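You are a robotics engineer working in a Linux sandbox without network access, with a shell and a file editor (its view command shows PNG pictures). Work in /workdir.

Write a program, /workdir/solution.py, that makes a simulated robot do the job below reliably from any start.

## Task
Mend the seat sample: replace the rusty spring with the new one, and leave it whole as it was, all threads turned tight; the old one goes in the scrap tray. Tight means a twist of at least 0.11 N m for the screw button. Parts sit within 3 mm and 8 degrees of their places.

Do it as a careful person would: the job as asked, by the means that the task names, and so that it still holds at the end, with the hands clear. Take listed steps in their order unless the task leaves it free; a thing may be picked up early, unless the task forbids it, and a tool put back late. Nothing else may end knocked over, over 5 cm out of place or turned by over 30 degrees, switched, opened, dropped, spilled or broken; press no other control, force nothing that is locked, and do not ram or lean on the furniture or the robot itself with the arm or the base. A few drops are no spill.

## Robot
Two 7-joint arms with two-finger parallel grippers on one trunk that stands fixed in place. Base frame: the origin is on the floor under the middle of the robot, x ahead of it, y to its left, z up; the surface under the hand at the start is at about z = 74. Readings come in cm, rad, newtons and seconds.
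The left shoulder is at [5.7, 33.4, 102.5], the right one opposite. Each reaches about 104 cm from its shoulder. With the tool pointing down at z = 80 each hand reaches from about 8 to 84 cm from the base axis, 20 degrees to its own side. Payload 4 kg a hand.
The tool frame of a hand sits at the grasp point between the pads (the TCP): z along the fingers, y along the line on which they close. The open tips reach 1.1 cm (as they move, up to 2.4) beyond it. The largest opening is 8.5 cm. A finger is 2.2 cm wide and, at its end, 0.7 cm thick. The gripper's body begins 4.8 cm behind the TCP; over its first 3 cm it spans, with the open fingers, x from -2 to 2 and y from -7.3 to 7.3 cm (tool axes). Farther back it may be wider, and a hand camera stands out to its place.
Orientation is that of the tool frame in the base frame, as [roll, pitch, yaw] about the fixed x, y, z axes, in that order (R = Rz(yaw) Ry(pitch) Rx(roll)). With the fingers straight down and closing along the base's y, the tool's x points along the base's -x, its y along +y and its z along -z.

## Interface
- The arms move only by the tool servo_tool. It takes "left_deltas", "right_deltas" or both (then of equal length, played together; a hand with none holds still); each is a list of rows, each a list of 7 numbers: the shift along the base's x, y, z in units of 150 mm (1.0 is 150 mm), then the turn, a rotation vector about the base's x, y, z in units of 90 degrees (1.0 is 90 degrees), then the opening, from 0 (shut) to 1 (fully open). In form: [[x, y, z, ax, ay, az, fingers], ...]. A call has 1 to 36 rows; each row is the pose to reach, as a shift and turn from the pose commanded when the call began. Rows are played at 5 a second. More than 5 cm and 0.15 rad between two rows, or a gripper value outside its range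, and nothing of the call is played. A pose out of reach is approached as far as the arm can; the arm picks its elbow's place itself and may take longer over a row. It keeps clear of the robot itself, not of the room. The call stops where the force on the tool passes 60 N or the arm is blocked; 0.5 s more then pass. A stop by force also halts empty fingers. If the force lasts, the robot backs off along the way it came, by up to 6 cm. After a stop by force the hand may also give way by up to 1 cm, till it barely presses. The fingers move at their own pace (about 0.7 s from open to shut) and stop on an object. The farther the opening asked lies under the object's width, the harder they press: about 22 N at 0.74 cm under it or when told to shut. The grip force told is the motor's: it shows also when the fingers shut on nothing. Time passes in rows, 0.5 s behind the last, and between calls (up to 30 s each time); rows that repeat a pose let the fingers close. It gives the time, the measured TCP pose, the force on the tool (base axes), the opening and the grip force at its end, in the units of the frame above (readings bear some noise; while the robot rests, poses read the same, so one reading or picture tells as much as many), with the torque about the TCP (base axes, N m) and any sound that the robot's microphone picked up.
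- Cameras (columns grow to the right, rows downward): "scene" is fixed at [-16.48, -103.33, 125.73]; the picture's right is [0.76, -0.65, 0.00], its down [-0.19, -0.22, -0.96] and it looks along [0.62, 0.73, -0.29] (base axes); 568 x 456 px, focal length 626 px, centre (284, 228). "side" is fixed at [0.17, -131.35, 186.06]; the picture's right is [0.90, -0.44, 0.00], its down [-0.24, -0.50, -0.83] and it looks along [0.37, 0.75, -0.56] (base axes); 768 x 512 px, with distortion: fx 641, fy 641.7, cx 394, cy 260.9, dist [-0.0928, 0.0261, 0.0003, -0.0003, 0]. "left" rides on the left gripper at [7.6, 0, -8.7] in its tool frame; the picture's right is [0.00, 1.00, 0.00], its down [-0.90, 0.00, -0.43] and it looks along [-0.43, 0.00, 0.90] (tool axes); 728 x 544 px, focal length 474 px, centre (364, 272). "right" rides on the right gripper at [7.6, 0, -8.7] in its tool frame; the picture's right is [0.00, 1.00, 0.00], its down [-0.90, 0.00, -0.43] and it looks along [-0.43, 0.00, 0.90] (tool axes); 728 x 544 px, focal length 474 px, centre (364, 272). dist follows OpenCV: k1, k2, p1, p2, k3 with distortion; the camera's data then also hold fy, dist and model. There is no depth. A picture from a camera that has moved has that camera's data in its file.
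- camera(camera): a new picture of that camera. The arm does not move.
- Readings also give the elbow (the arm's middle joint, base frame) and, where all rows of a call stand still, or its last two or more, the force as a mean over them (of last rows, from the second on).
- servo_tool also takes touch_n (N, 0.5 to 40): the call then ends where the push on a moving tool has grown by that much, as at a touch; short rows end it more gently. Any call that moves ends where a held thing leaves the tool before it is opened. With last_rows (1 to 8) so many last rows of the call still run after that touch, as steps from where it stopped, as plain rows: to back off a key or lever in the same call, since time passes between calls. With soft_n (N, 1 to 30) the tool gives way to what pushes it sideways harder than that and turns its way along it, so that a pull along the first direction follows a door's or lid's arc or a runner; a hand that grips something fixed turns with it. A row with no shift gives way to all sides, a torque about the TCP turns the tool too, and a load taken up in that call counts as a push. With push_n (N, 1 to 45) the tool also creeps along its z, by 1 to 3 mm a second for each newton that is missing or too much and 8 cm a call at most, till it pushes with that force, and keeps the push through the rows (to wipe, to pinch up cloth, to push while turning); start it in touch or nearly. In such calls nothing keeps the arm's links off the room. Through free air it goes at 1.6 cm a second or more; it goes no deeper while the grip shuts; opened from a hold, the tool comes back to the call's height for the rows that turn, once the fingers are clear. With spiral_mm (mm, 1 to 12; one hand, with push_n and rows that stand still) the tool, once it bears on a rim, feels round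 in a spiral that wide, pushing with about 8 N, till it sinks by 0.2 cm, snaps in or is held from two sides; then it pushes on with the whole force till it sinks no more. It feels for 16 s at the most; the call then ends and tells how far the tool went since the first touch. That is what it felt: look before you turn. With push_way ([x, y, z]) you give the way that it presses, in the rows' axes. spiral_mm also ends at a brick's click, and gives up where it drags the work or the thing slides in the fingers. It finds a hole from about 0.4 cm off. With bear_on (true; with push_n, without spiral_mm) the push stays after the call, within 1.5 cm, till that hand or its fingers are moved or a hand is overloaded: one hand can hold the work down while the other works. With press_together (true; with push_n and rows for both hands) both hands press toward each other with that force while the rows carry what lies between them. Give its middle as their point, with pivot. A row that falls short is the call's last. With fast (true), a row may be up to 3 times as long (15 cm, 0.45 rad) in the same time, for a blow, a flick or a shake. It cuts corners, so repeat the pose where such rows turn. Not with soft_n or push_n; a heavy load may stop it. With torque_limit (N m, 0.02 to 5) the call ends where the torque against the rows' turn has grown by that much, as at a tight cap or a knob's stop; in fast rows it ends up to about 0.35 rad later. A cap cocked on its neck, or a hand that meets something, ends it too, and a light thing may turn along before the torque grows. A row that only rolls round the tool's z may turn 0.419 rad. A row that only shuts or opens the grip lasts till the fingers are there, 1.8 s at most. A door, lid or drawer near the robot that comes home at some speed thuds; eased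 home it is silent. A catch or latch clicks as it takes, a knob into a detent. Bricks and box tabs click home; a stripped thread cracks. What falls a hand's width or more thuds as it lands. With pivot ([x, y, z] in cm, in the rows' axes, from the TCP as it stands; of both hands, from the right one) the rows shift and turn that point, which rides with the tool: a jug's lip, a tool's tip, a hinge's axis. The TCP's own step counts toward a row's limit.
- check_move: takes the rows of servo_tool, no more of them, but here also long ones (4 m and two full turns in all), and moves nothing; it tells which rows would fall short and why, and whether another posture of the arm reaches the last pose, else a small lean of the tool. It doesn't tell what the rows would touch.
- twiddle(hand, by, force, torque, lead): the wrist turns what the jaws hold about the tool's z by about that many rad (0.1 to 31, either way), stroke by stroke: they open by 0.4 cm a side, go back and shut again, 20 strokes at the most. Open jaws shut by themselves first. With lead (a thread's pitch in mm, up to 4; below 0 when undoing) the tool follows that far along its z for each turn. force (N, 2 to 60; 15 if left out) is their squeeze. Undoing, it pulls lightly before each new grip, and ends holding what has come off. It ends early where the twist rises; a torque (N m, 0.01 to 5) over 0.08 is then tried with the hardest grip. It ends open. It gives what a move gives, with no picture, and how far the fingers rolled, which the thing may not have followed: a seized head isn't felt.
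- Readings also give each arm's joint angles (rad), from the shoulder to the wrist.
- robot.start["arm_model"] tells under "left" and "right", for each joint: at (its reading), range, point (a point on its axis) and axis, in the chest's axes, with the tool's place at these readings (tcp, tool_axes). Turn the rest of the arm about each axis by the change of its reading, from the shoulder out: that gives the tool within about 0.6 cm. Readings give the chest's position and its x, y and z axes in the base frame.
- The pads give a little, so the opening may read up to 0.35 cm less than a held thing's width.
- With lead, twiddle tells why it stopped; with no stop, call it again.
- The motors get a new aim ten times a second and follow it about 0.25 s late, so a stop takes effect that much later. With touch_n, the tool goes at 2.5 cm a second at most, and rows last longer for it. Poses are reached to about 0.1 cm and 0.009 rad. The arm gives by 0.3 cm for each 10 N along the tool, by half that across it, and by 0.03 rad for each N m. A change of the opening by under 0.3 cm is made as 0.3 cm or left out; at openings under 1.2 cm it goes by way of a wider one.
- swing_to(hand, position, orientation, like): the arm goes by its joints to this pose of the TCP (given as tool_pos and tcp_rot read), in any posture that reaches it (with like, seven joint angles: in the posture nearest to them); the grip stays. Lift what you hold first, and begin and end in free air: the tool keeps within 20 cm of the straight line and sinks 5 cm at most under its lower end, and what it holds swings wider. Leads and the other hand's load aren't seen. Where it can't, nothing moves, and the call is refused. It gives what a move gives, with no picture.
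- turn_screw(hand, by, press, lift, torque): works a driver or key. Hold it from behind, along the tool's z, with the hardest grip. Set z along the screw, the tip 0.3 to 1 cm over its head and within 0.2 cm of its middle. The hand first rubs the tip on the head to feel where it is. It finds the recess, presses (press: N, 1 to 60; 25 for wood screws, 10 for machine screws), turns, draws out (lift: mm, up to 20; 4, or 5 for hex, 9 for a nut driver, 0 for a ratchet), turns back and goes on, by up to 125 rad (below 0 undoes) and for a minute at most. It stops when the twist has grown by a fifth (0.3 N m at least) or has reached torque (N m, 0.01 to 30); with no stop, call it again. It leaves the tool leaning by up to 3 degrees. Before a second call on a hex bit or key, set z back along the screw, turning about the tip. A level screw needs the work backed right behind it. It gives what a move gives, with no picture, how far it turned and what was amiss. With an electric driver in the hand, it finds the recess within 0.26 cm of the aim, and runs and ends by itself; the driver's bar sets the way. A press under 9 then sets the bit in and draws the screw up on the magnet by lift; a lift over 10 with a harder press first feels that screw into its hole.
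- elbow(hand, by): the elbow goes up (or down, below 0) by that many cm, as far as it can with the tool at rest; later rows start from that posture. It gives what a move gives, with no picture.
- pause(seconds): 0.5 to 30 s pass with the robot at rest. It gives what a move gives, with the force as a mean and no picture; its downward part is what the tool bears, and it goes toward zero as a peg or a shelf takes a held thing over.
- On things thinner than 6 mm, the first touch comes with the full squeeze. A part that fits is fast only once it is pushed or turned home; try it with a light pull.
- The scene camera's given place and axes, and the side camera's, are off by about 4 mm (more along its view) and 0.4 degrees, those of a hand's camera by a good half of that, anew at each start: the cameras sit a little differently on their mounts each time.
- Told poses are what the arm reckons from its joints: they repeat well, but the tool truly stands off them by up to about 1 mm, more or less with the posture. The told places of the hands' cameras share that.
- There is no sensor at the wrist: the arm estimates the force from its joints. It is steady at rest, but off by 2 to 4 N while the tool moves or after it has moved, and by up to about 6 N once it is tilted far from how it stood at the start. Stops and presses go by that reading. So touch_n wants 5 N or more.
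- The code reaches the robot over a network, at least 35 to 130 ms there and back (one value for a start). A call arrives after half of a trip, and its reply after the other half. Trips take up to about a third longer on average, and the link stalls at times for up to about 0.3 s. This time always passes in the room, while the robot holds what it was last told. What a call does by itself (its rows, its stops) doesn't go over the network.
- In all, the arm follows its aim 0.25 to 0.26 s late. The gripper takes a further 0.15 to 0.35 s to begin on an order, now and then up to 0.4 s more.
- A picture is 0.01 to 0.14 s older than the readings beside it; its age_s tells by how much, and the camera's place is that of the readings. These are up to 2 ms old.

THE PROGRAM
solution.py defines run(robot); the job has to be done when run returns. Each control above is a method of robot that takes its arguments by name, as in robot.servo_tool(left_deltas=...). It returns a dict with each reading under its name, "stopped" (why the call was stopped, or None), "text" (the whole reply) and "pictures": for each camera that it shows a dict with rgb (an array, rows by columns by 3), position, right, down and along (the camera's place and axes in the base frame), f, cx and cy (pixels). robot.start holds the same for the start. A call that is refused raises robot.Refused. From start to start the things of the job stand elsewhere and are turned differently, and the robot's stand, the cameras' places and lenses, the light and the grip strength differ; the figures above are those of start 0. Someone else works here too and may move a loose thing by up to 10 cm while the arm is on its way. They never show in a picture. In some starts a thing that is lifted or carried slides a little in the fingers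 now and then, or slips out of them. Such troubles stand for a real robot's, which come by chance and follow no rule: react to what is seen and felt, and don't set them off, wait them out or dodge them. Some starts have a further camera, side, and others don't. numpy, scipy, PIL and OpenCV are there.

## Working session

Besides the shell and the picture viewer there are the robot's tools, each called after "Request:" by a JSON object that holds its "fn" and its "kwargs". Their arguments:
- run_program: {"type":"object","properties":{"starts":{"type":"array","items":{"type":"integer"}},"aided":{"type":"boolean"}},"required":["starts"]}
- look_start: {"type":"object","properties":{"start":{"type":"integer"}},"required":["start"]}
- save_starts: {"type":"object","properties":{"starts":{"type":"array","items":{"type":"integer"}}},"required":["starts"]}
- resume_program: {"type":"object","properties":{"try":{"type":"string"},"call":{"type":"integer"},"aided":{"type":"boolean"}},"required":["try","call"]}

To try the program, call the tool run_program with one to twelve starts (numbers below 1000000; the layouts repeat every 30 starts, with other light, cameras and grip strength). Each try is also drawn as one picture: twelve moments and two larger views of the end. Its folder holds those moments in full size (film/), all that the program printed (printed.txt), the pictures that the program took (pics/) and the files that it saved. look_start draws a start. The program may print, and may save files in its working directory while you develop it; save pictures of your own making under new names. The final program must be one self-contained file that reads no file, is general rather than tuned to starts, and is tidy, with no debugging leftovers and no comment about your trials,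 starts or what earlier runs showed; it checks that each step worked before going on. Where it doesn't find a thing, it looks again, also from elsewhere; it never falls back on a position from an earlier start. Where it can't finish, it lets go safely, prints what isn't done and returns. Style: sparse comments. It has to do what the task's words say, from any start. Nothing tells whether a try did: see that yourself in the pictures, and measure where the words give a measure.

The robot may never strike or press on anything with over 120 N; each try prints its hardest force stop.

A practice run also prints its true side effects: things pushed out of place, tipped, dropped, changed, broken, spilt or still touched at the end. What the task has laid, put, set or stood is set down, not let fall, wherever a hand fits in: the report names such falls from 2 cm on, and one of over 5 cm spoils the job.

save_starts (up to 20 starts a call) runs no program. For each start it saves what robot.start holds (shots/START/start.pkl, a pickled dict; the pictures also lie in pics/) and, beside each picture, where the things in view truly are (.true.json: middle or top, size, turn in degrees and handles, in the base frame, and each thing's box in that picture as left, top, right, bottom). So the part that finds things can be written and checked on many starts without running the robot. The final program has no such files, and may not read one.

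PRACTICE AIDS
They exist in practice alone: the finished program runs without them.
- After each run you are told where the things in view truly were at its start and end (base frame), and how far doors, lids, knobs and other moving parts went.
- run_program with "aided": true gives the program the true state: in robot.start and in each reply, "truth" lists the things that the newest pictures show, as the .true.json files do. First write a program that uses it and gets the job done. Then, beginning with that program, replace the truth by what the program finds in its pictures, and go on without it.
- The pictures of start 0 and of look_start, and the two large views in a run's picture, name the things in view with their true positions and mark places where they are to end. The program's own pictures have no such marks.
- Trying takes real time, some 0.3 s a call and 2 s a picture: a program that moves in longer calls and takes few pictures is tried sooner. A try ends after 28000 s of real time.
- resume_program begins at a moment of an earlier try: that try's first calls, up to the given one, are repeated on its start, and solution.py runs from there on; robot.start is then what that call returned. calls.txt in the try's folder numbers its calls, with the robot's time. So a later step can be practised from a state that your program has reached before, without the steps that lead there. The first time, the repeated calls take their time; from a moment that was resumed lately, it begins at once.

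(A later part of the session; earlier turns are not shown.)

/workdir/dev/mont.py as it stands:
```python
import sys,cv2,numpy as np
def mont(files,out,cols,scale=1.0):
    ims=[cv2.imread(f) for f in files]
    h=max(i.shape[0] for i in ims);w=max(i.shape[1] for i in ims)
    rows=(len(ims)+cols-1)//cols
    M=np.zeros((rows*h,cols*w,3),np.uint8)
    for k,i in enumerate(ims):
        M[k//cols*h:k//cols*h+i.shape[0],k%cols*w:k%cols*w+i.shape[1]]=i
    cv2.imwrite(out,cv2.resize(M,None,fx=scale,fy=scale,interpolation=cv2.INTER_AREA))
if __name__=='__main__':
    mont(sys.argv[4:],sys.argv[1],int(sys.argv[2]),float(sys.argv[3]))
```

View /tmp/m1.png

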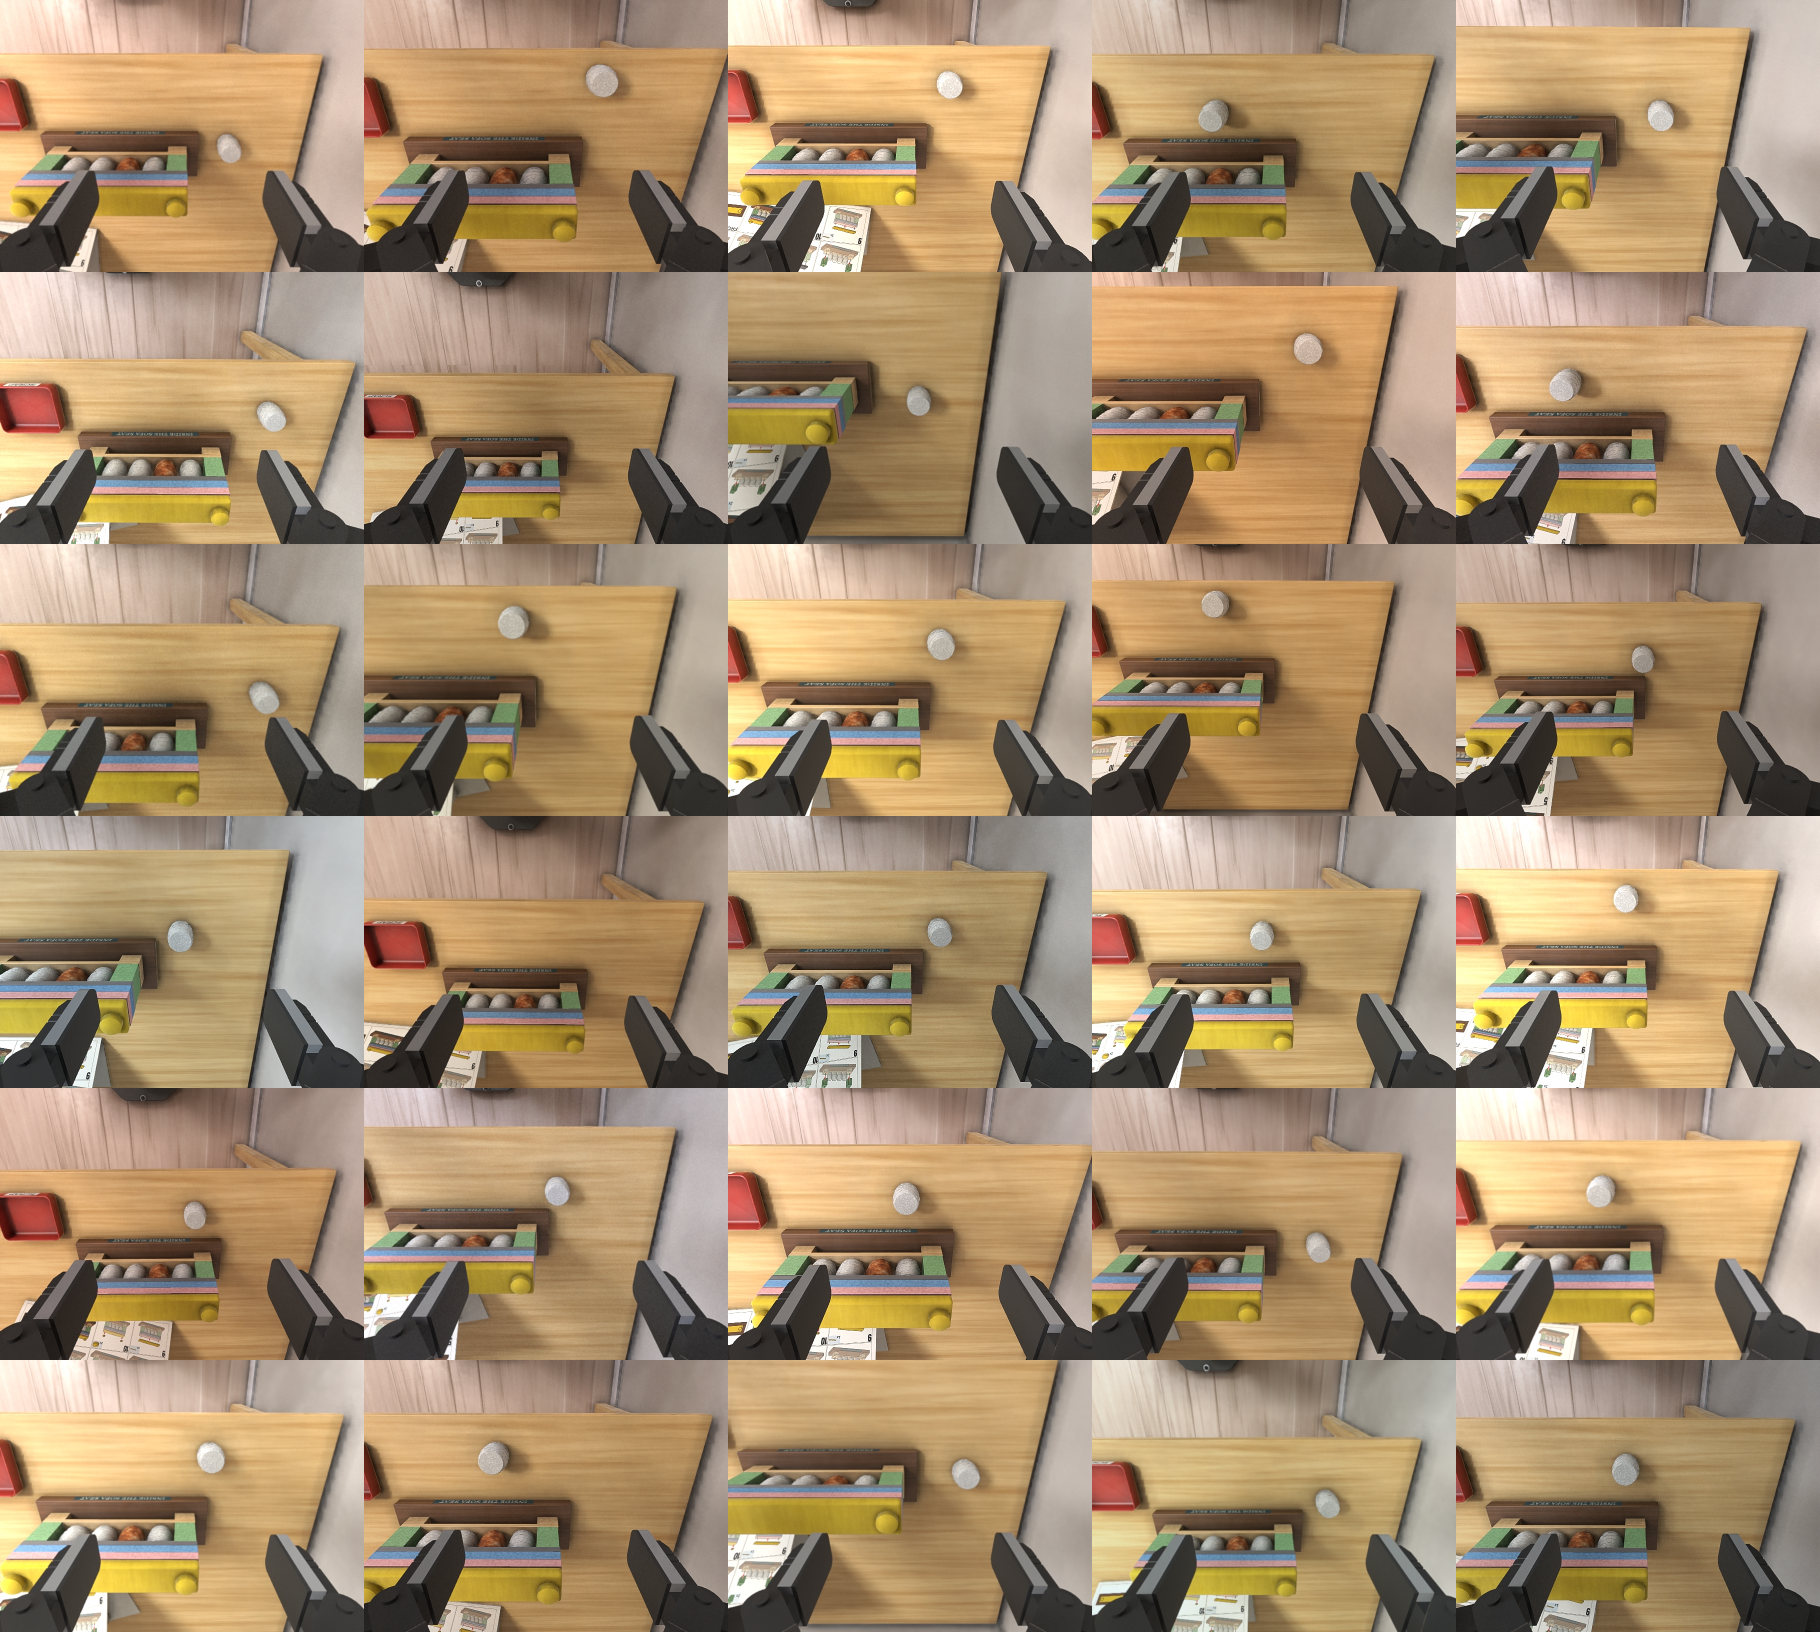

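```bash
cd /workdir; cat > dev/lib0.py <<'E'
import numpy as np, cv2, pickle, json
from scipy.spatial.transform import Rotation as Rot
DOWN=np.diag([-1.,1.,-1.])
def rz(d): return Rot.from_euler('z',d,degrees=True).as_matrix()
def ry(d): return Rot.from_euler('y',d,degrees=True).as_matrix()
def rx(d): return Rot.from_euler('x',d,degrees=True).as_matrix()
class Bot:
    def __init__(s,robot):
        s.r=robot; s.last=robot.start; s.n=0
        s.grip={h:min(1,robot.start[h+'_gripper_width']/8.5) for h in('left','right')}
    def pos(s,h): return np.array(s.last[h+'_tool_pos'],float)
    def rot(s,h): return Rot.from_euler('xyz',s.last[h+'_tcp_rot']).as_matrix()
    def note(s,res,tag,h):
        s.last={**s.last,**res}
        L=s.last
        print(f"[{L['time']:.1f}] {tag} p={L[h+'_tool_pos']} r={L[h+'_tcp_rot']} F={L[h+'_force']} T={L[h+'_torque']} w={L[h+'_gripper_width']} gf={L[h+'_gripper_force']} stop={res.get('stopped')}")
        extra=[l for l in res['text'].split('\n') if not l.startswith(('time','left_','right_','chest'))]
        if extra: print('     ',' | '.join(extra))
        return res
    def move(s,h,p=None,R=None,w=None,step=3.,hold=0,tag='move',**kw):
        p0,R0=s.pos(h),s.rot(h)
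        p=p0 if p is None else np.array(p,float); R=R0 if R is None else R
        rv=Rot.from_matrix(R@R0.T).as_rotvec(); d=p-p0
        if w is not None: s.grip[h]=w/8.5
        n=max(1,int(np.ceil(max(np.linalg.norm(d)/step,np.linalg.norm(rv)/0.13))))
        n=min(n,36-hold)
        rows=[list(d*k/n/15)+list(rv*k/n/(np.pi/2))+[s.grip[h]] for k in range(1,n+1)]
        rows+= [rows[-1]]*hold
        return s.note(s.r.servo_tool(**{h+'_deltas':[[float(x) for x in r] for r in rows]},**kw),tag,h)
    def fingers(s,h,w):
        s.grip[h]=w/8.5
        return s.note(s.r.servo_tool(**{h+'_deltas':[[0,0,0,0,0,0,s.grip[h]]]}),'fingers',h)
    def pic(s,cam,name=None):
        res=s.r.camera(camera=cam); p=res['pictures'][cam]
        if name:
            cv2.imwrite(name+'.png',p['rgb'][...,::-1]); pickle.dump({**p,'read':{k:v for k,v in s.last.items() if k not in('pictures',)},'truth':res.get('truth')},open(name+'.pkl','wb'))
        return p
    def look(s,h,campos,target,up=(0,0,1),flip=False):
        a=np.array(target,float)-campos; a/=np.linalg.norm(a)
        d=-np.array(up,float); d-=a*(d@a); d/=np.linalg.norm(d)
        if flip: d=-d
        r=np.cross(d,a)
        C=np.array([r,d,a]).T
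        Ct=np.array([[0,1,0],[-.9026,0,-.4305],[-.4305,0,.9026]]).T
        R=C@Ct.T
        return np.array(campos)-R@np.array([7.6,0,-8.7]),R
E
cat > dev/e1.py <<'E'
def run(robot):
    b=Bot(robot)
    print([a for a in dir(robot) if not a.startswith('_')])
    print(robot.start.keys())
    r=b.move('right',[55,-15,112]); print(r.keys(), list(r['pictures'])); print(r['text'])
    for i,(c,t) in enumerate([((56,-17,112),(77,-17,86)),((62,-25,103),(78,-24,88)),((62,-12,103),(79,-11,88))]):
        p,R=b.look('right',np.array(c,float),t,up=(1,0,0) if 0 else (0,0,1),flip=True)
        b.move('right',p,R); b.pic('right',f'card{i}')
    b.move('right',[45,-15,112],DOWN)
    p,R=b.look('left',np.array([36,12,92.]),(60.5,11,83),flip=True)
    print(robot.check_move(left_deltas=[list((p-b.pos('left'))/15)+list(Rot.from_matrix(R@b.rot('left').T).as_rotvec()/(np.pi/2))+[1]])['text'])
    b.move('left',[36,12,108])
    b.move('left',p,R); b.pic('left','front')
    b.move('left',[45,15,108],DOWN)
    b.move('left',[60.5,21.3,104],rz(-90)@DOWN); b.pic('left','topA')
    b.move('left',[60.5,8.5,112],rz(-90)@DOWN); b.pic('left','topB')
E
cat dev/lib0.py dev/e1.py > solution.py
```

```text
(no output)
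```

Request:
{"fn": "run_program", "kwargs": {"starts": [0], "aided": true}}

```text
start 0: the program ran to its end; ended at 20 s after 17 calls; force stops 0; side effects: none; picture: runs/004_start0/film.png
truly, at the start (base frame, cm): frame block middle [60.5, 21.3, 77.9], turned -90.0 degrees; frame block middle [60.5, -4.3, 77.9], turned -90.0 degrees; seat slat middle [60.5, 8.5, 80.1], turned -90.0 degrees; spring middle [60.5, 16.6, 83.2], turned -90.0 degrees; spring middle [58.0, 32.7, 77.0], turned 35.0 degrees; spring middle [60.5, 5.8, 83.2], turned -90.0 degrees; spring middle [60.5, 0.4, 83.2], turned -90.0 degrees; edge foam block middle [60.5, 21.3, 83.2], turned -90.0 degrees; edge foam block middle [60.5, -4.3, 83.2], turned -90.0 degrees; felt pad middle [60.5, 8.5, 86.8], turned -90.0 degrees; firm foam pad middle [60.5, 8.5, 88.3], turned -90.0 degrees; soft foam pad middle [60.5, 8.5, 90.0], turned -90.0 degrees; cover pad middle [60.5, 8.5, 91.7], turned -90.0 degrees; screw button middle [60.5, 21.3, 93.4], turned -90.0 degrees; screw button middle [60.5, -4.3, 93.4], turned -90.0 degrees; rusty spring middle [60.5, 11.2, 83.2], turned -90.0 degrees
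truly, at the end (base frame, cm): frame block middle [60.5, 21.3, 77.9], turned -90.0 degrees; frame block middle [60.5, -4.3, 77.9], turned -90.0 degrees; seat slat middle [60.5, 8.5, 80.1], turned -90.0 degrees; spring middle [60.5, 16.6, 83.2], turned -90.0 degrees; spring middle [58.0, 32.7, 77.0], turned 35.0 degrees; spring middle [60.5, 5.8, 83.2], turned -90.0 degrees; spring middle [60.5, 0.4, 83.2], turned -90.0 degrees; edge foam block middle [60.5, 21.3, 83.2], turned -90.0 degrees; edge foam block middle [60.5, -4.3, 83.2], turned -90.0 degrees; felt pad middle [60.5, 8.5, 86.8], turned -90.0 degrees; firm foam pad middle [60.5, 8.5, 88.3], turned -90.0 degrees; soft foam pad middle [60.5, 8.5, 90.0], turned -90.0 degrees; cover pad middle [60.5, 8.5, 91.7], turned -90.0 degrees; screw button middle [60.5, 21.3, 93.4], turned -90.0 degrees; screw button middle [60.5, -4.3, 93.4], turned -90.0 degrees; rusty spring middle [60.5, 11.2, 83.2], turned -90.0 degrees
cp_rot: [3.14, -0.002, -3.14]
right_force: [-0.7, 0.7, 0.1]
right_torque: [-0.15, -0.03, -0.03]
right_gripper_width: 8.53
right_gripper_force: 0.1
right_joint angles: [0.166, 0.553, -0.391, 0.909, 0.201, 1.712, 2.667]
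right_elbow: [27.69, -29.9, 138.41]
right joints allow a turn about the tool's z of: [6.283, -0.524]
chest position: [-0.01, -0.01, 102.48]
chest axes: [[1.0, 0.0, 0.0], [0.0, 1.0, 0.0], [0.0, 0.0, 1.0]]
[3.1] move p=[65.36, -16.92, 105.3] r=[3.142, 0.236, -3.14] F=[0.2, 0.4, 0.2] T=[-0.1, 0.14, 0.14] w=8.53 gf=0.1 stop=None
      right joints allow a turn about the tool's z of: [6.283, -0.524]
[4.9] move p=[72.24, -24.4, 97.69] r=[-3.14, 0.377, -3.079] F=[1.8, 1.6, 2.2] T=[-0.27, 0.38, 0.0] w=8.53 gf=0.1 stop=None
      right joints allow a turn about the tool's z of: [6.283, -0.524]
[6.7] move p=[72.39, -11.33, 98.0] r=[3.141, 0.405, -3.086] F=[2.7, -0.9, 0.7] T=[0.08, 0.48, 0.07] w=8.53 gf=0.0 stop=None
      right joints allow a turn about the tool's z of: [6.283, -0.524]
[9.6] move p=[44.93, -15.05, 112.0] r=[3.14, -0.002, -3.14] F=[1.6, 0.5, -0.7] T=[-0.02, 0.28, -0.07] w=8.53 gf=0.1 stop=None
      right joints allow a turn about the tool's z of: [5.934, -0.524]
every row is in reach
[11.4] move p=[35.99, 11.98, 108.01] r=[3.14, 0.0, -3.138] F=[0.3, 0.5, -0.8] T=[-0.12, 0.05, 0.03] w=8.53 gf=0.1 stop=None
      left joints allow a turn about the tool's z of: [1.571, -5.585]
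[14.0] move p=[47.51, 11.57, 91.08] r=[-3.138, 0.77, 3.102] F=[-0.1, -0.8, 0.6] T=[-0.08, -0.03, 0.18] w=8.53 gf=0.0 stop=None
      left joints allow a turn about the tool's z of: [2.269, -3.84]
[16.7] move p=[44.96, 15.01, 108.04] r=[-3.138, 0.003, 3.14] F=[0.5, 0.3, -0.5] T=[-0.04, -0.04, 0.04] w=8.53 gf=0.1 stop=None
      left joints allow a turn about the tool's z of: [1.222, -5.76]
[19.5] move p=[54.9, 18.98, 105.31] r=[3.136, 0.004, 2.133] F=[1.1, -1.3, 0.0] T=[0.24, 0.18, 0.14] w=8.53 gf=0.2 stop=None
      left hand out of reach, approached as far as the arm can: row 9 (row 9: joint 6, 7 at its end (1 is at the shoulder); short by 0.9 cm and 0.087 rad) | left joints allow a turn about the tool's z of: [0.0, -6.283]
[20.4] move p=[54.84, 18.77, 105.43] r=[3.136, 0.006, 2.124] F=[-0.1, -0.8, 0.3] T=[0.05, -0.04, -0.02] w=8.53 gf=0.1 stop=None
      left hand out of reach, approached as far as the arm can: row 1 (row 1: joint 6, 7 at its end (1 is at the shoulder); short by 2.6 cm and 0.105 rad) | left joints allow a turn about the tool's z of: [0.0, -6.283]
```

```bash
cd /workdir; ls -R runs/004_start0 | head -70; head -12 runs/004_start0/printed.txt; cat runs/004_start0/calls.txt | cut -c1-200; ls; 
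```

```text
runs/004_start0:
calls.txt
card0.pkl
card0.png
card1.pkl
card1.png
card2.pkl
card2.png
film
film.png
front.pkl
front.png
pics
printed.txt
solution.py
topA.pkl
topA.png
topB.pkl
topB.png

runs/004_start0/film:
00_0s.png
01_0s.png
02_7s.png
03_7s.png
04_7s.png
05_14s.png
06_14s.png
07_19s.png
08_19s.png
09_19s.png
10_20s.png
11_20s.png

runs/004_start0/pics:
000_left.json
000_left.png
000_right.json
000_right.png
000_scene.json
000_scene.png
000_side.json
000_side.png
003_right.json
003_right.png
005_right.json
005_right.png
008_right.json
008_right.png
014_left.json
014_left.png
018_left.json
018_left.png
020_left.json
020_left.png
['Refused', 'start']
dict_keys(['stopped', 'text', 'time', 'left_tool_pos', 'left_tcp_rot', 'left_force', 'left_torque', 'left_gripper_width', 'left_gripper_force', 'left_joint angles', 'left_elbow', 'right_tool_pos', 'right_tcp_rot', 'right_force', 'right_torque', 'right_gripper_width', 'right_gripper_force', 'right_joint angles', 'right_elbow', 'chest position', 'chest axes', 'truth', 'pictures', 'arm_model'])
[1.4] move p=[55.01, -15.09, 111.97] r=[3.14, -0.002, -3.14] F=[-0.7, 0.7, 0.1] T=[-0.15, -0.03, -0.03] w=8.53 gf=0.1 stop=None
      right joints allow a turn about the tool's z of: [6.283, -0.524]
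dict_keys(['stopped', 'text', 'time', 'left_tool_pos', 'left_tcp_rot', 'left_force', 'left_torque', 'left_gripper_width', 'left_gripper_force', 'left_joint angles', 'left_elbow', 'right_tool_pos', 'right_tcp_rot', 'right_force', 'right_torque', 'right_gripper_width', 'right_gripper_force', 'right_joint angles', 'right_elbow', "right joints allow a turn about the tool's z of", 'chest position', 'chest axes', 'truth', 'pictures']) []
time: 1.4
left_tool_pos: [40.21, 22.3, 114.78]
left_tcp_rot: [3.141, 0.0, -3.138]
left_force: [0.1, -1.4, -0.2]
left_torque: [0.2, 0.01, -0.02]
left_gripper_width: 8.53
left_gripper_force: 0.0
1 1.4 s servo_tool
2 3.1 s servo_tool
3 3.1 s camera
4 4.9 s servo_tool
5 5.0 s camera
6 6.7 s servo_tool
7 6.8 s camera
8 9.6 s servo_tool
9 9.7 s check_move
10 11.4 s servo_tool
11 14.0 s servo_tool
12 14.0 s camera
13 16.7 s servo_tool
14 19.5 s servo_tool
15 19.6 s camera
16 20.4 s servo_tool
17 20.4 s camera
dev
pics
runs
shots
solution.py
start0
```

```bash
cd /workdir/runs/004_start0; python3 -c "
import cv2,numpy as np
ims=[cv2.rotate(cv2.imread(f+'.png'),cv2.ROTATE_180) for f in ('card0','card1','card2','front')]
cv2.imwrite('/tmp/m1.png',cv2.resize(np.vstack([np.hstack(ims[:2]),np.hstack(ims[2:])]),None,fx=1.3,fy=1.3,interpolation=cv2.INTER_CUBIC))"
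```

```text
(no output)
```

View /tmp/m1.png

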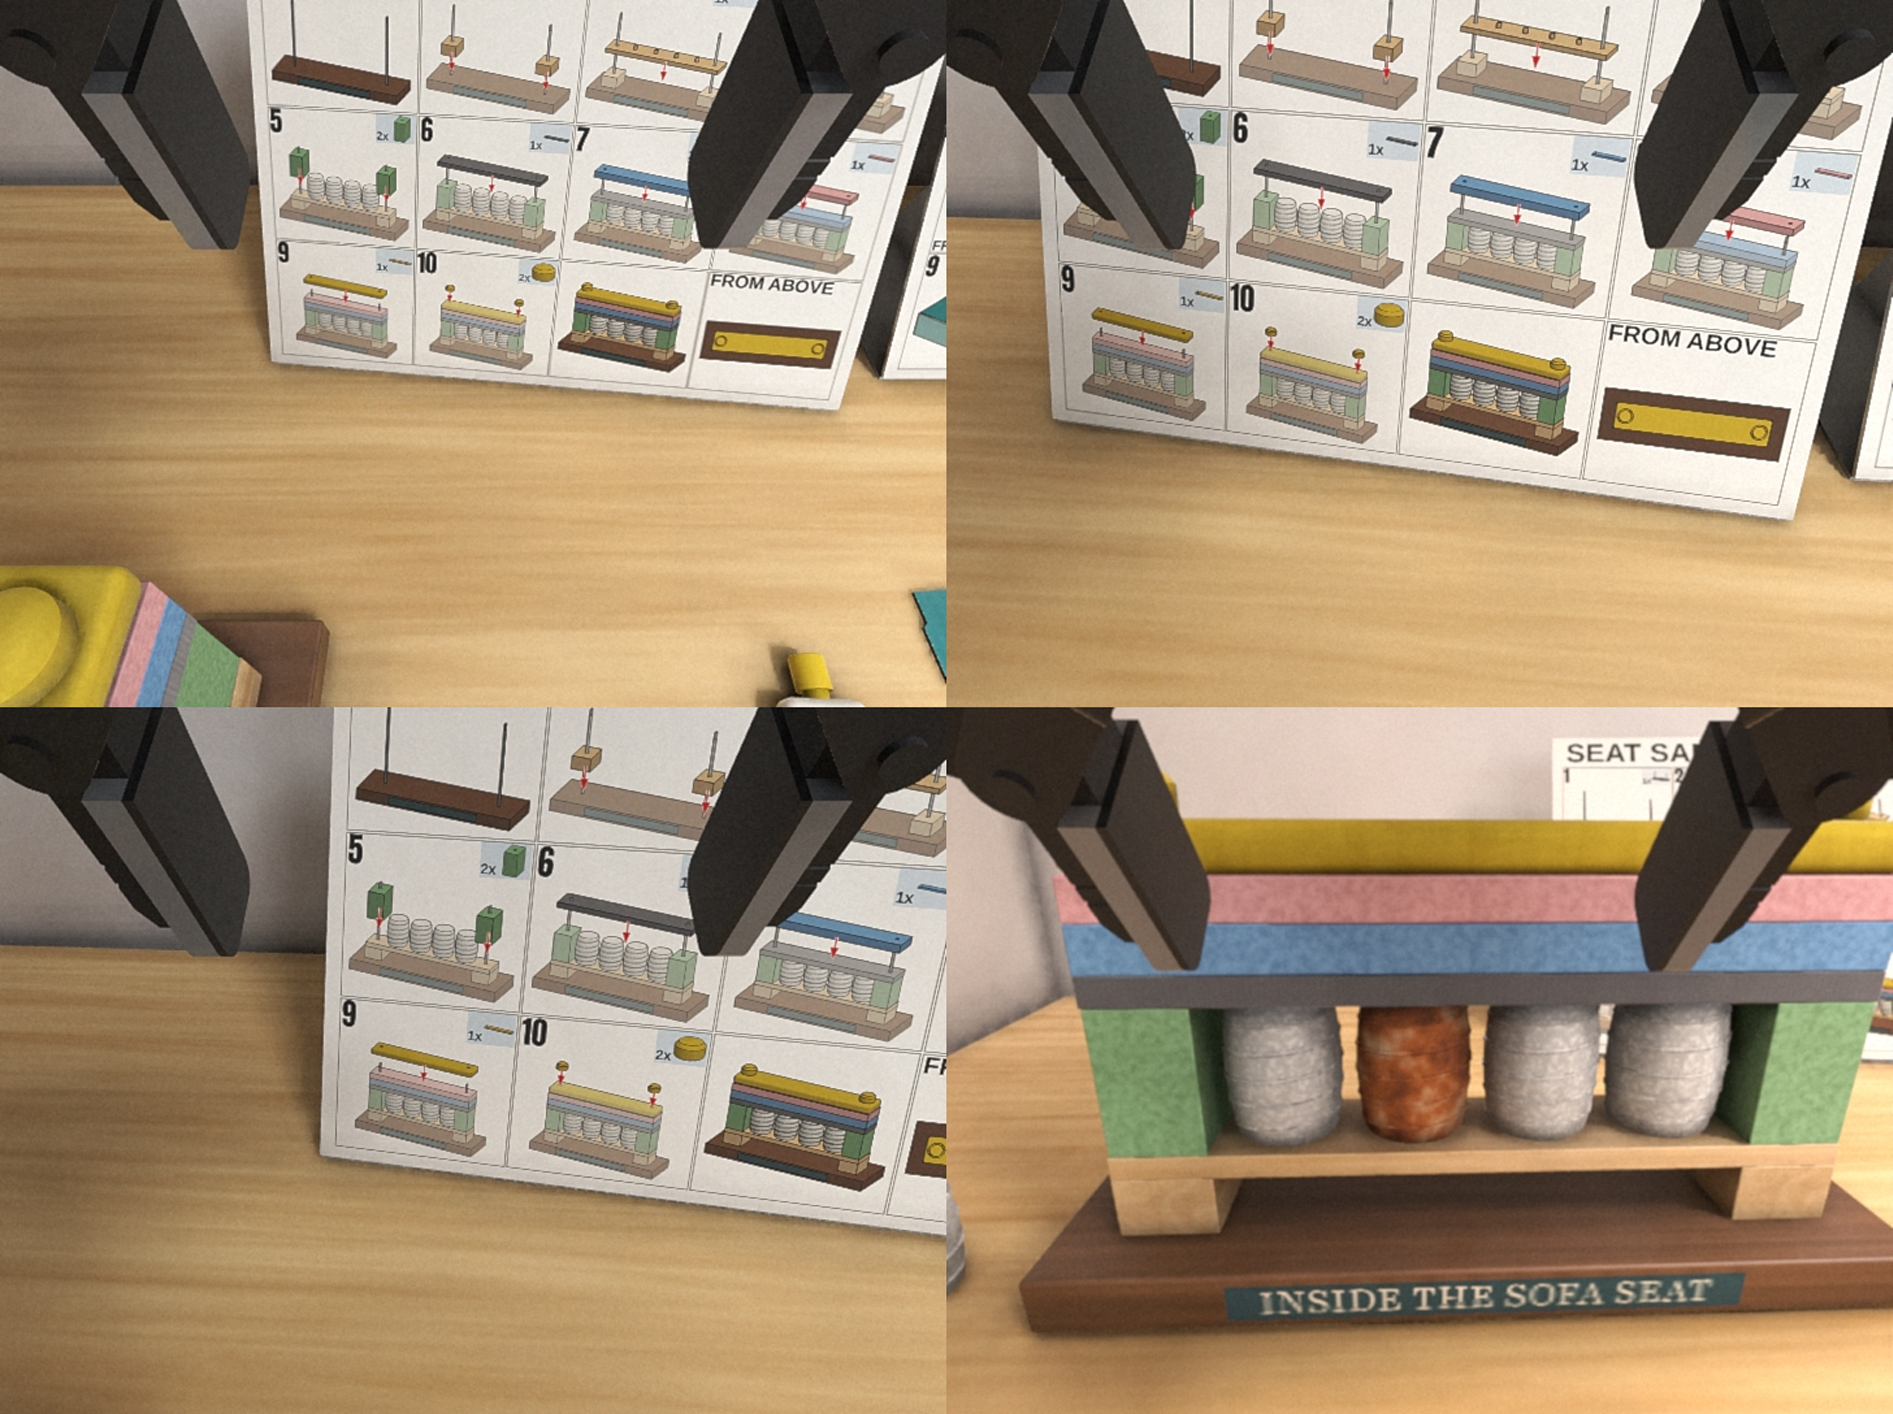

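```bash
cd /workdir; cat >> dev/lib0.py <<'E'
def things(b,cam='scene'):
    t=b.r.camera(camera=cam)['truth']
    return t['things'] if isinstance(t,dict) and 'things' in t else t
def show(b,names,cam='scene'):
    for t in things(b,cam):
        if any(n in t['name'] for n in names): print('      T',t['name'],t['centre'],t['yaw'],t['tilt'],t['foot_top_z'])
E
cat > dev/e2.py <<'E'
def run(robot):
    b=Bot(robot)
    print(str(robot.start['truth'])[:300])
    R=rz(90)@DOWN
    b.move('right',[40,-25,112])
    b.move('left',[60.5,21.3,104],R,w=5); b.pic('left','a0')
    b.move('left',[60.5,21.3,95.3],R,step=2); b.pic('left','a1')
    b.fingers('left',2.3); b.pic('left','a2')
    for k in range(6):
        r=b.note(robot.twiddle(hand='left',by=-6.28,force=30,lead=-1.0),'twiddle','left')
        show(b,['button'])
        if b.last['left_gripper_width']<3.2 and 'off' in r['text']: break
    b.pic('left','a3')
    b.move('left',b.pos('left')+[0,0,4]); b.pic('left','a4')
    show(b,['button'])
E
cat dev/lib0.py dev/e2.py > solution.py
```

```text
(no output)
```

Request:
{"fn": "run_program", "kwargs": {"starts": [0], "aided": true}}

```text
start 0: the program ran to its end; ended at 234 s after 23 calls; force stops 0; side effects: none; picture: runs/005_start0/film.png
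truly, at the start (base frame, cm): frame block middle [60.5, 21.3, 77.9], turned -90.0 degrees; frame block middle [60.5, -4.3, 77.9], turned -90.0 degrees; seat slat middle [60.5, 8.5, 80.1], turned -90.0 degrees; spring middle [60.5, 16.6, 83.2], turned -90.0 degrees; spring middle [58.0, 32.7, 77.0], turned 35.0 degrees; spring middle [60.5, 5.8, 83.2], turned -90.0 degrees; spring middle [60.5, 0.4, 83.2], turned -90.0 degrees; edge foam block middle [60.5, 21.3, 83.2], turned -90.0 degrees; edge foam block middle [60.5, -4.3, 83.2], turned -90.0 degrees; felt pad middle [60.5, 8.5, 86.8], turned -90.0 degrees; firm foam pad middle [60.5, 8.5, 88.3], turned -90.0 degrees; soft foam pad middle [60.5, 8.5, 90.0], turned -90.0 degrees; cover pad middle [60.5, 8.5, 91.7], turned -90.0 degrees; screw button middle [60.5, 21.3, 93.4], turned -90.0 degrees; screw button middle [60.5, -4.3, 93.4], turned -90.0 degrees; rusty spring middle [60.5, 11.2, 83.2], turned -90.0 degrees
truly, at the end (base frame, cm): frame block middle [60.5, 21.3, 77.9], turned -90.0 degrees; frame block middle [60.5, -4.3, 77.9], turned -90.0 degrees; seat slat middle [60.5, 8.5, 80.1], turned -90.0 degrees; spring middle [60.5, 16.6, 83.2], turned -90.0 degrees; spring middle [58.0, 32.7, 77.0], turned 35.0 degrees; spring middle [60.5, 5.8, 83.2], turned -90.0 degrees; spring middle [60.5, 0.4, 83.2], turned -90.0 degrees; edge foam block middle [60.5, 21.3, 83.2], turned -90.0 degrees; edge foam block middle [60.5, -4.3, 83.2], turned -90.0 degrees; felt pad middle [60.5, 8.5, 86.8], turned -90.0 degrees; firm foam pad middle [60.5, 8.5, 88.3], turned -90.0 degrees; soft foam pad middle [60.5, 8.5, 90.0], turned -90.0 degrees; cover pad middle [60.5, 8.5, 91.7], turned -90.0 degrees; screw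 button middle [60.5, 21.3, 94.0], turned -92.0 degrees; screw button middle [60.5, -4.3, 93.4], turned -90.0 degrees; rusty spring middle [60.5, 11.2, 83.2], turned -90.0 degrees
ool's z of: [2.269, -4.538]
[6.8] move p=[60.56, 21.35, 95.23] r=[-3.141, -0.007, -1.571] F=[0.2, -0.4, -0.1] T=[-0.07, -0.01, 0.14] w=5.04 gf=0.1 stop=None
      left joints allow a turn about the tool's z of: [2.269, -4.887]
[8.7] fingers p=[60.51, 21.33, 95.27] r=[3.14, -0.007, -1.573] F=[0.7, -0.1, 0.4] T=[-0.11, 0.1, 0.14] w=3.09 gf=21.6 stop=None
      left joints allow a turn about the tool's z of: [2.269, -4.887]
[37.5] twiddle p=[60.51, 21.34, 95.43] r=[3.14, 0.0, 1.56] F=[0.9, -0.7, 0.3] T=[0.09, 0.09, -0.01] w=4.72 gf=0.0 stop=None
      fingers rolled: -6.283 | strokes: 3
      T screw button [60.5, 21.3, 93.5] -91.0 0 [92.7, 94.4]
      T screw button [60.5, -4.3, 93.4] -90.0 0 [92.6, 94.3]
[76.5] twiddle p=[60.51, 21.37, 95.54] r=[-3.138, -0.004, 1.555] F=[-0.3, -1.1, -0.3] T=[0.28, -0.14, 0.02] w=4.72 gf=0.0 stop=None
      fingers rolled: -6.283 | strokes: 3
      T screw button [60.5, 21.3, 93.6] -91.0 0 [92.8, 94.5]
      T screw button [60.5, -4.3, 93.4] -90.0 0 [92.6, 94.3]
[115.3] twiddle p=[60.52, 21.3, 95.72] r=[-3.133, 0.005, 1.552] F=[-0.5, -0.5, -0.7] T=[0.06, -0.03, -0.03] w=4.72 gf=0.1 stop=None
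      fingers rolled: -6.283 | strokes: 3
      T screw button [60.5, 21.3, 93.7] -91.0 0 [92.9, 94.6]
      T screw button [60.5, -4.3, 93.4] -90.0 0 [92.6, 94.3]
[154.4] twiddle p=[60.51, 21.37, 95.85] r=[-3.138, 0.004, 1.553] F=[0.8, -0.6, -0.5] T=[0.1, 0.06, 0.04] w=4.72 gf=0.1 stop=None
      fingers rolled: -6.283 | strokes: 3
      T screw button [60.5, 21.3, 93.8] -91.0 0 [93.0, 94.7]
      T screw button [60.5, -4.3, 93.4] -90.0 0 [92.6, 94.3]
[193.2] twiddle p=[60.48, 21.33, 95.97] r=[3.138, 0.005, 1.544] F=[1.4, -0.3, 0.3] T=[-0.06, 0.23, 0.01] w=4.72 gf=0.0 stop=None
      fingers rolled: -6.283 | strokes: 3
      T screw button [60.5, 21.3, 93.9] -92.0 0 [93.1, 94.8]
      T screw button [60.5, -4.3, 93.4] -90.0 0 [92.6, 94.3]
[231.7] twiddle p=[60.45, 21.36, 96.12] r=[3.129, 0.003, 1.546] F=[0.2, -0.1, 0.8] T=[0.0, -0.04, 0.02] w=4.6 gf=0.0 stop=None
      fingers rolled: -6.283 | strokes: 3
      T screw button [60.5, 21.3, 94.0] -92.0 0 [93.2, 94.9]
      T screw button [60.5, -4.3, 93.4] -90.0 0 [92.6, 94.3]
[233.4] move p=[60.41, 21.34, 100.08] r=[3.129, 0.003, 1.546] F=[1.0, 0.1, -0.7] T=[0.02, 0.09, 0.06] w=2.31 gf=0.1 stop=None
      left joints allow a turn about the tool's z of: [5.236, -1.745]
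      T screw button [60.5, 21.3, 94.0] -92.0 0 [93.2, 94.9]
      T screw button [60.5, -4.3, 93.4] -90.0 0 [92.6, 94.3]
```

```bash
cd /workdir/runs/005_start0; ls -l --time-style=full-iso . | head -20; head -5 printed.txt; cat calls.txt | tr '\n' ';'; python3 ../../dev/mont.py /tmp/m1.png 2 1 a0.png a1.png a2.png a4.png
```

```text
total 9752
-rw-r--r-- 1 agent agent 1196552 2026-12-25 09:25:47.914048787 +0000 a0.pkl
-rw-r--r-- 1 agent agent  541450 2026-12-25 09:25:47.905214228 +0000 a0.png
-rw-r--r-- 1 agent agent 1196554 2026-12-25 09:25:50.237770659 +0000 a1.pkl
-rw-r--r-- 1 agent agent  523395 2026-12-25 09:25:50.229214339 +0000 a1.png
-rw-r--r-- 1 agent agent 1196721 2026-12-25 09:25:56.358216240 +0000 a2.pkl
-rw-r--r-- 1 agent agent  525312 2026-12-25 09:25:56.353214632 +0000 a2.png
-rw-r--r-- 1 agent agent 1196732 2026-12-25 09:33:44.969878454 +0000 a3.pkl
-rw-r--r-- 1 agent agent  534797 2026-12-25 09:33:44.965237035 +0000 a3.png
-rw-r--r-- 1 agent agent 1196687 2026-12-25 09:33:47.261237144 +0000 a4.pkl
-rw-r--r-- 1 agent agent  549038 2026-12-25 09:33:47.257237144 +0000 a4.png
-rw-r--r-- 1 agent agent     413 1970-01-01 00:00:00.000000000 +0000 calls.txt
drwxr-xr-x 2 agent agent    4096 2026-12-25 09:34:05.857238033 +0000 film
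-rw-r--r-- 1 agent agent 1274283 1970-01-01 00:00:00.000000000 +0000 film.png
drwxr-xr-x 2 agent agent    4096 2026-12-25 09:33:47.993997801 +0000 pics
-rw-r--r-- 1 agent agent    3167 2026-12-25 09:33:48.001237180 +0000 printed.txt
-rw-r--r-- 1 agent agent    3469 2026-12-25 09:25:39.282219974 +0000 solution.py
[{'name': 'frame block', 'centre': [60.5, 21.3, 77.9], 'size': [4.0, 5.5, 2.6], 'yaw': -90.0, 'tilt': 0, 'foot_top_z': [76.6, 79.2]}, {'name': 'frame block', 'centre': [60.5, -4.3, 77.9], 'size': [4.0, 5.5, 2.6], 'yaw': -90.0, 'tilt': 0, 'foot_top_z': [76.6, 79.2]}, {'name': 'seat slat', 'centre': [
[1.8] move p=[39.95, -25.07, 111.95] r=[3.14, 0.002, -3.142] F=[0.8, 1.6, -1.4] T=[-0.11, 0.26, -0.1] w=8.53 gf=0.2 stop=None
      right joints allow a turn about the tool's z of: [5.934, -0.175]
[5.1] move p=[60.48, 21.26, 104.01] r=[-3.141, 0.004, -1.571] F=[0.8, -1.3, -0.4] T=[0.11, 0.02, 0.08] w=5.04 gf=0.1 stop=None
      left joints allow a turn about the tool's z of: [2.269, -4.538]
1 1.8 s servo_tool;2 5.1 s servo_tool;3 5.2 s camera;4 6.8 s servo_tool;5 6.9 s camera;6 8.7 s servo_tool;7 8.8 s camera;8 37.5 s twiddle;9 37.6 s camera;10 76.5 s twiddle;11 76.6 s camera;12 115.3 s twiddle;13 115.4 s camera;14 154.4 s twiddle;15 154.5 s camera;16 193.2 s twiddle;17 193.3 s camera;18 231.7 s twiddle;19 231.8 s camera;20 231.9 s camera;21 233.4 s servo_tool;22 233.5 s camera;23 233.6 s camera;
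```

View /tmp/m1.png

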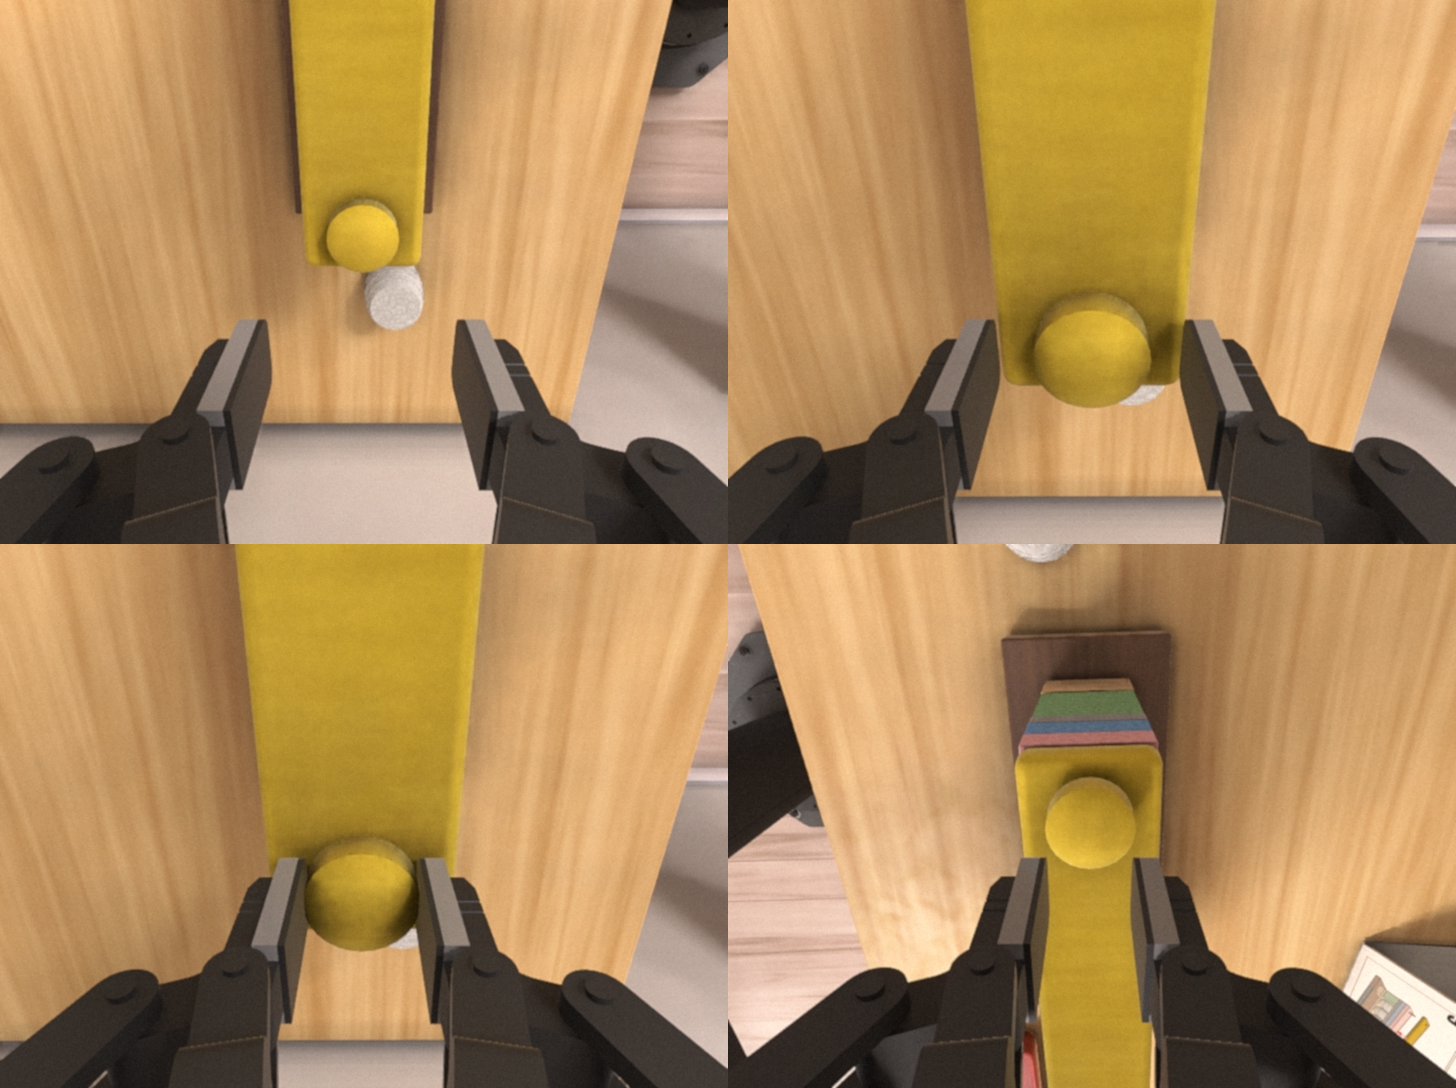

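```bash
cd /workdir; cat > dev/lib0.py <<'E'
import numpy as np, cv2, pickle, json, time
from scipy.spatial.transform import Rotation as Rot
np.set_printoptions(precision=3,suppress=True,linewidth=200)
DOWN=np.diag([-1.,1.,-1.])
def rz(d): return Rot.from_euler('z',d,degrees=True).as_matrix()
def ry(d): return Rot.from_euler('y',d,degrees=True).as_matrix()
def rx(d): return Rot.from_euler('x',d,degrees=True).as_matrix()
def rv(R): return Rot.from_matrix(R).as_rotvec()
def rm(v): return Rot.from_rotvec(v).as_matrix()
T0=time.time()
class Bot:
    def __init__(s,robot):
        s.r=robot; s.last=robot.start; s.n=0
        s.grip={h:min(1,robot.start[h+'_gripper_width']/8.5) for h in('left','right')}
        s.cp={h:s.pos(h) for h in s.grip}; s.cR={h:s.rot(h) for h in s.grip}
    def pos(s,h): return np.array(s.last[h+'_tool_pos'],float)
    def rot(s,h): return Rot.from_euler('xyz',s.last[h+'_tcp_rot']).as_matrix()
    def q(s,h): return s.last[h+'_joint angles']
    def sync(s,h): s.cp[h]=s.pos(h); s.cR[h]=s.rot(h)
    def note(s,res,tag,h):
        s.last={**s.last,**res}; s.n+=1
        L=s.last
        print(f"#{s.n}[{L['time']:.1f}|{time.time()-T0:.0f}] {tag} p={L[h+'_tool_pos']} e={np.round((s.pos(h)-s.cp[h])*10,1)} er={np.round(rv(s.rot(h)@s.cR[h].T)*1000)} q7={s.q(h)[6]} F={L[h+'_force']} T={L[h+'_torque']} w={L[h+'_gripper_width']} gf={L[h+'_gripper_force']}",res.get('stopped') or '')
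        extra=[l for l in res['text'].split('\n') if not l.startswith(('time','left_','right_','chest','left joints allow','right joints allow'))]
        if extra: print('     ',' | '.join(extra))
        return res
    def rows(s,h,rows,tag,**kw):
        out=[[float(x) for x in list(np.array(d)/15)+list(np.array(v)/(np.pi/2))+[w]] for d,v,w in rows]
        res=s.r.servo_tool(**{h+'_deltas':out},**kw)
        s.cp[h]=s.cp[h]+rows[-1][0]; s.cR[h]=rm(rows[-1][1])@s.cR[h]; s.grip[h]=rows[-1][2]
        s.note(res,tag,h)
        if res['stopped'] or 'out of reach' in res['text'] or 'push_n' in kw or 'soft_n' in kw: s.sync(h)
        return res
    def move(s,h,p=None,R=None,w=None,step=3.,hold=0,tag='move',**kw):
        p0,R0=s.cp[h],s.cR[h]
        p=p0 if p is None else np.array(p,float); R=R0 if R is None else R
        v=rv(R@R0.T); d=p-p0
        g=s.grip[h] if w is None else w/8.5
        n=max(1,int(np.ceil(max(np.linalg.norm(d)/step,np.linalg.norm(v)/0.13))))
        n=min(n,36-hold)
        rows=[(d*k/n,v*k/n,g) for k in range(1,n+1)]
        return s.rows(h,rows+[rows[-1]]*hold,tag,**kw)
    def by(s,h,d,**kw): return s.move(h,s.cp[h]+d,**kw)
    def fine(s,h,p,n=2):
        for k in range(n):
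            e=np.array(p)-s.pos(h)
            if np.abs(e).max()<.02: break
            s.by(h,e,tag='fine')
    def roll(s,h,a,dz=0,step=.41,**kw):
        n=int(np.ceil(abs(a)/step))
        ax=-s.cR[h][:,2]
        return s.rows(h,[(ax*dz*k/n,ax*a*k/n,s.grip[h]) for k in range(1,n+1)],f'roll {a:.2f}',**kw)
    def fingers(s,h,w):
        return s.rows(h,[(np.zeros(3),np.zeros(3),w/8.5)],'fingers')
    def pic(s,cam,name=None):
        res=s.r.camera(camera=cam); p=res['pictures'][cam]; s.n+=1
        if name:
            cv2.imwrite(name+'.png',p['rgb'][...,::-1]); pickle.dump({**p,'read':{k:v for k,v in s.last.items() if k not in('pictures',)},'truth':res.get('truth')},open(name+'.pkl','wb'))
        s.truth=res.get('truth')
        return p
    def look(s,h,campos,target,up=(0,0,1),flip=True):
        a=np.array(target,float)-campos; a/=np.linalg.norm(a)
        d=-np.array(up,float); d-=a*(d@a); d/=np.linalg.norm(d)
        if flip: d=-d
        r=np.cross(d,a)
        C=np.array([r,d,a]).T
        Ct=np.array([[0,1,0],[-.9026,0,-.4305],[-.4305,0,.9026]]).T
        R=C@Ct.T
        return np.array(campos)-R@np.array([7.6,0,-8.7]),R
def show(b,names,cam='scene',name=None):
    b.pic(cam,name)
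    for t in b.truth:
        if any(n in t['name'] for n in names): print('      T',t['name'],t['centre'],t['yaw'],t['tilt'],t['foot_top_z'])
E
cat > dev/e3.py <<'E'
def undo(b,h,xy,z):
    b.move(h,[*xy,100],w=4.2)
    b.roll(h,b.q(h)[6]-2.85)
    b.move(h,[*xy,z],step=2); b.fine(h,[*xy,z])
    tot=0
    for k in range(14):
        b.fingers(h,2.3)
        a=b.q(h)[6]+2.85
        b.roll(h,a,dz=a/62.8)
        tot+=a
        if tot>5.5*6.28:
            b.by(h,[0,0,.3],hold=2,tag='pull %.2f'%(tot/6.283))
            F=b.last[h+'_force'][2]
            if abs(F)<4: break
            b.by(h,[0,0,-.3])
        b.fingers(h,4.2)
        try:
            b.roll(h,-a,step=1.2 if k%2 else .44,fast=True)
        except robot_refused as e:
            print('refused',e); b.roll(h,-a)
    show(b,['button'])
    b.by(h,[0,0,4])
def run(robot):
    global robot_refused
    robot_refused=robot.Refused
    b=Bot(robot); h='left'
    b.move('right',[40,-25,112])
    b.move(h,[60.5,21.3,104],DOWN,w=4.2)
    undo(b,h,(60.5,21.3),95.25)
    show(b,['button'],'left','b0')
E
cat dev/lib0.py dev/e3.py > solution.py
```

```text
(no output)
```

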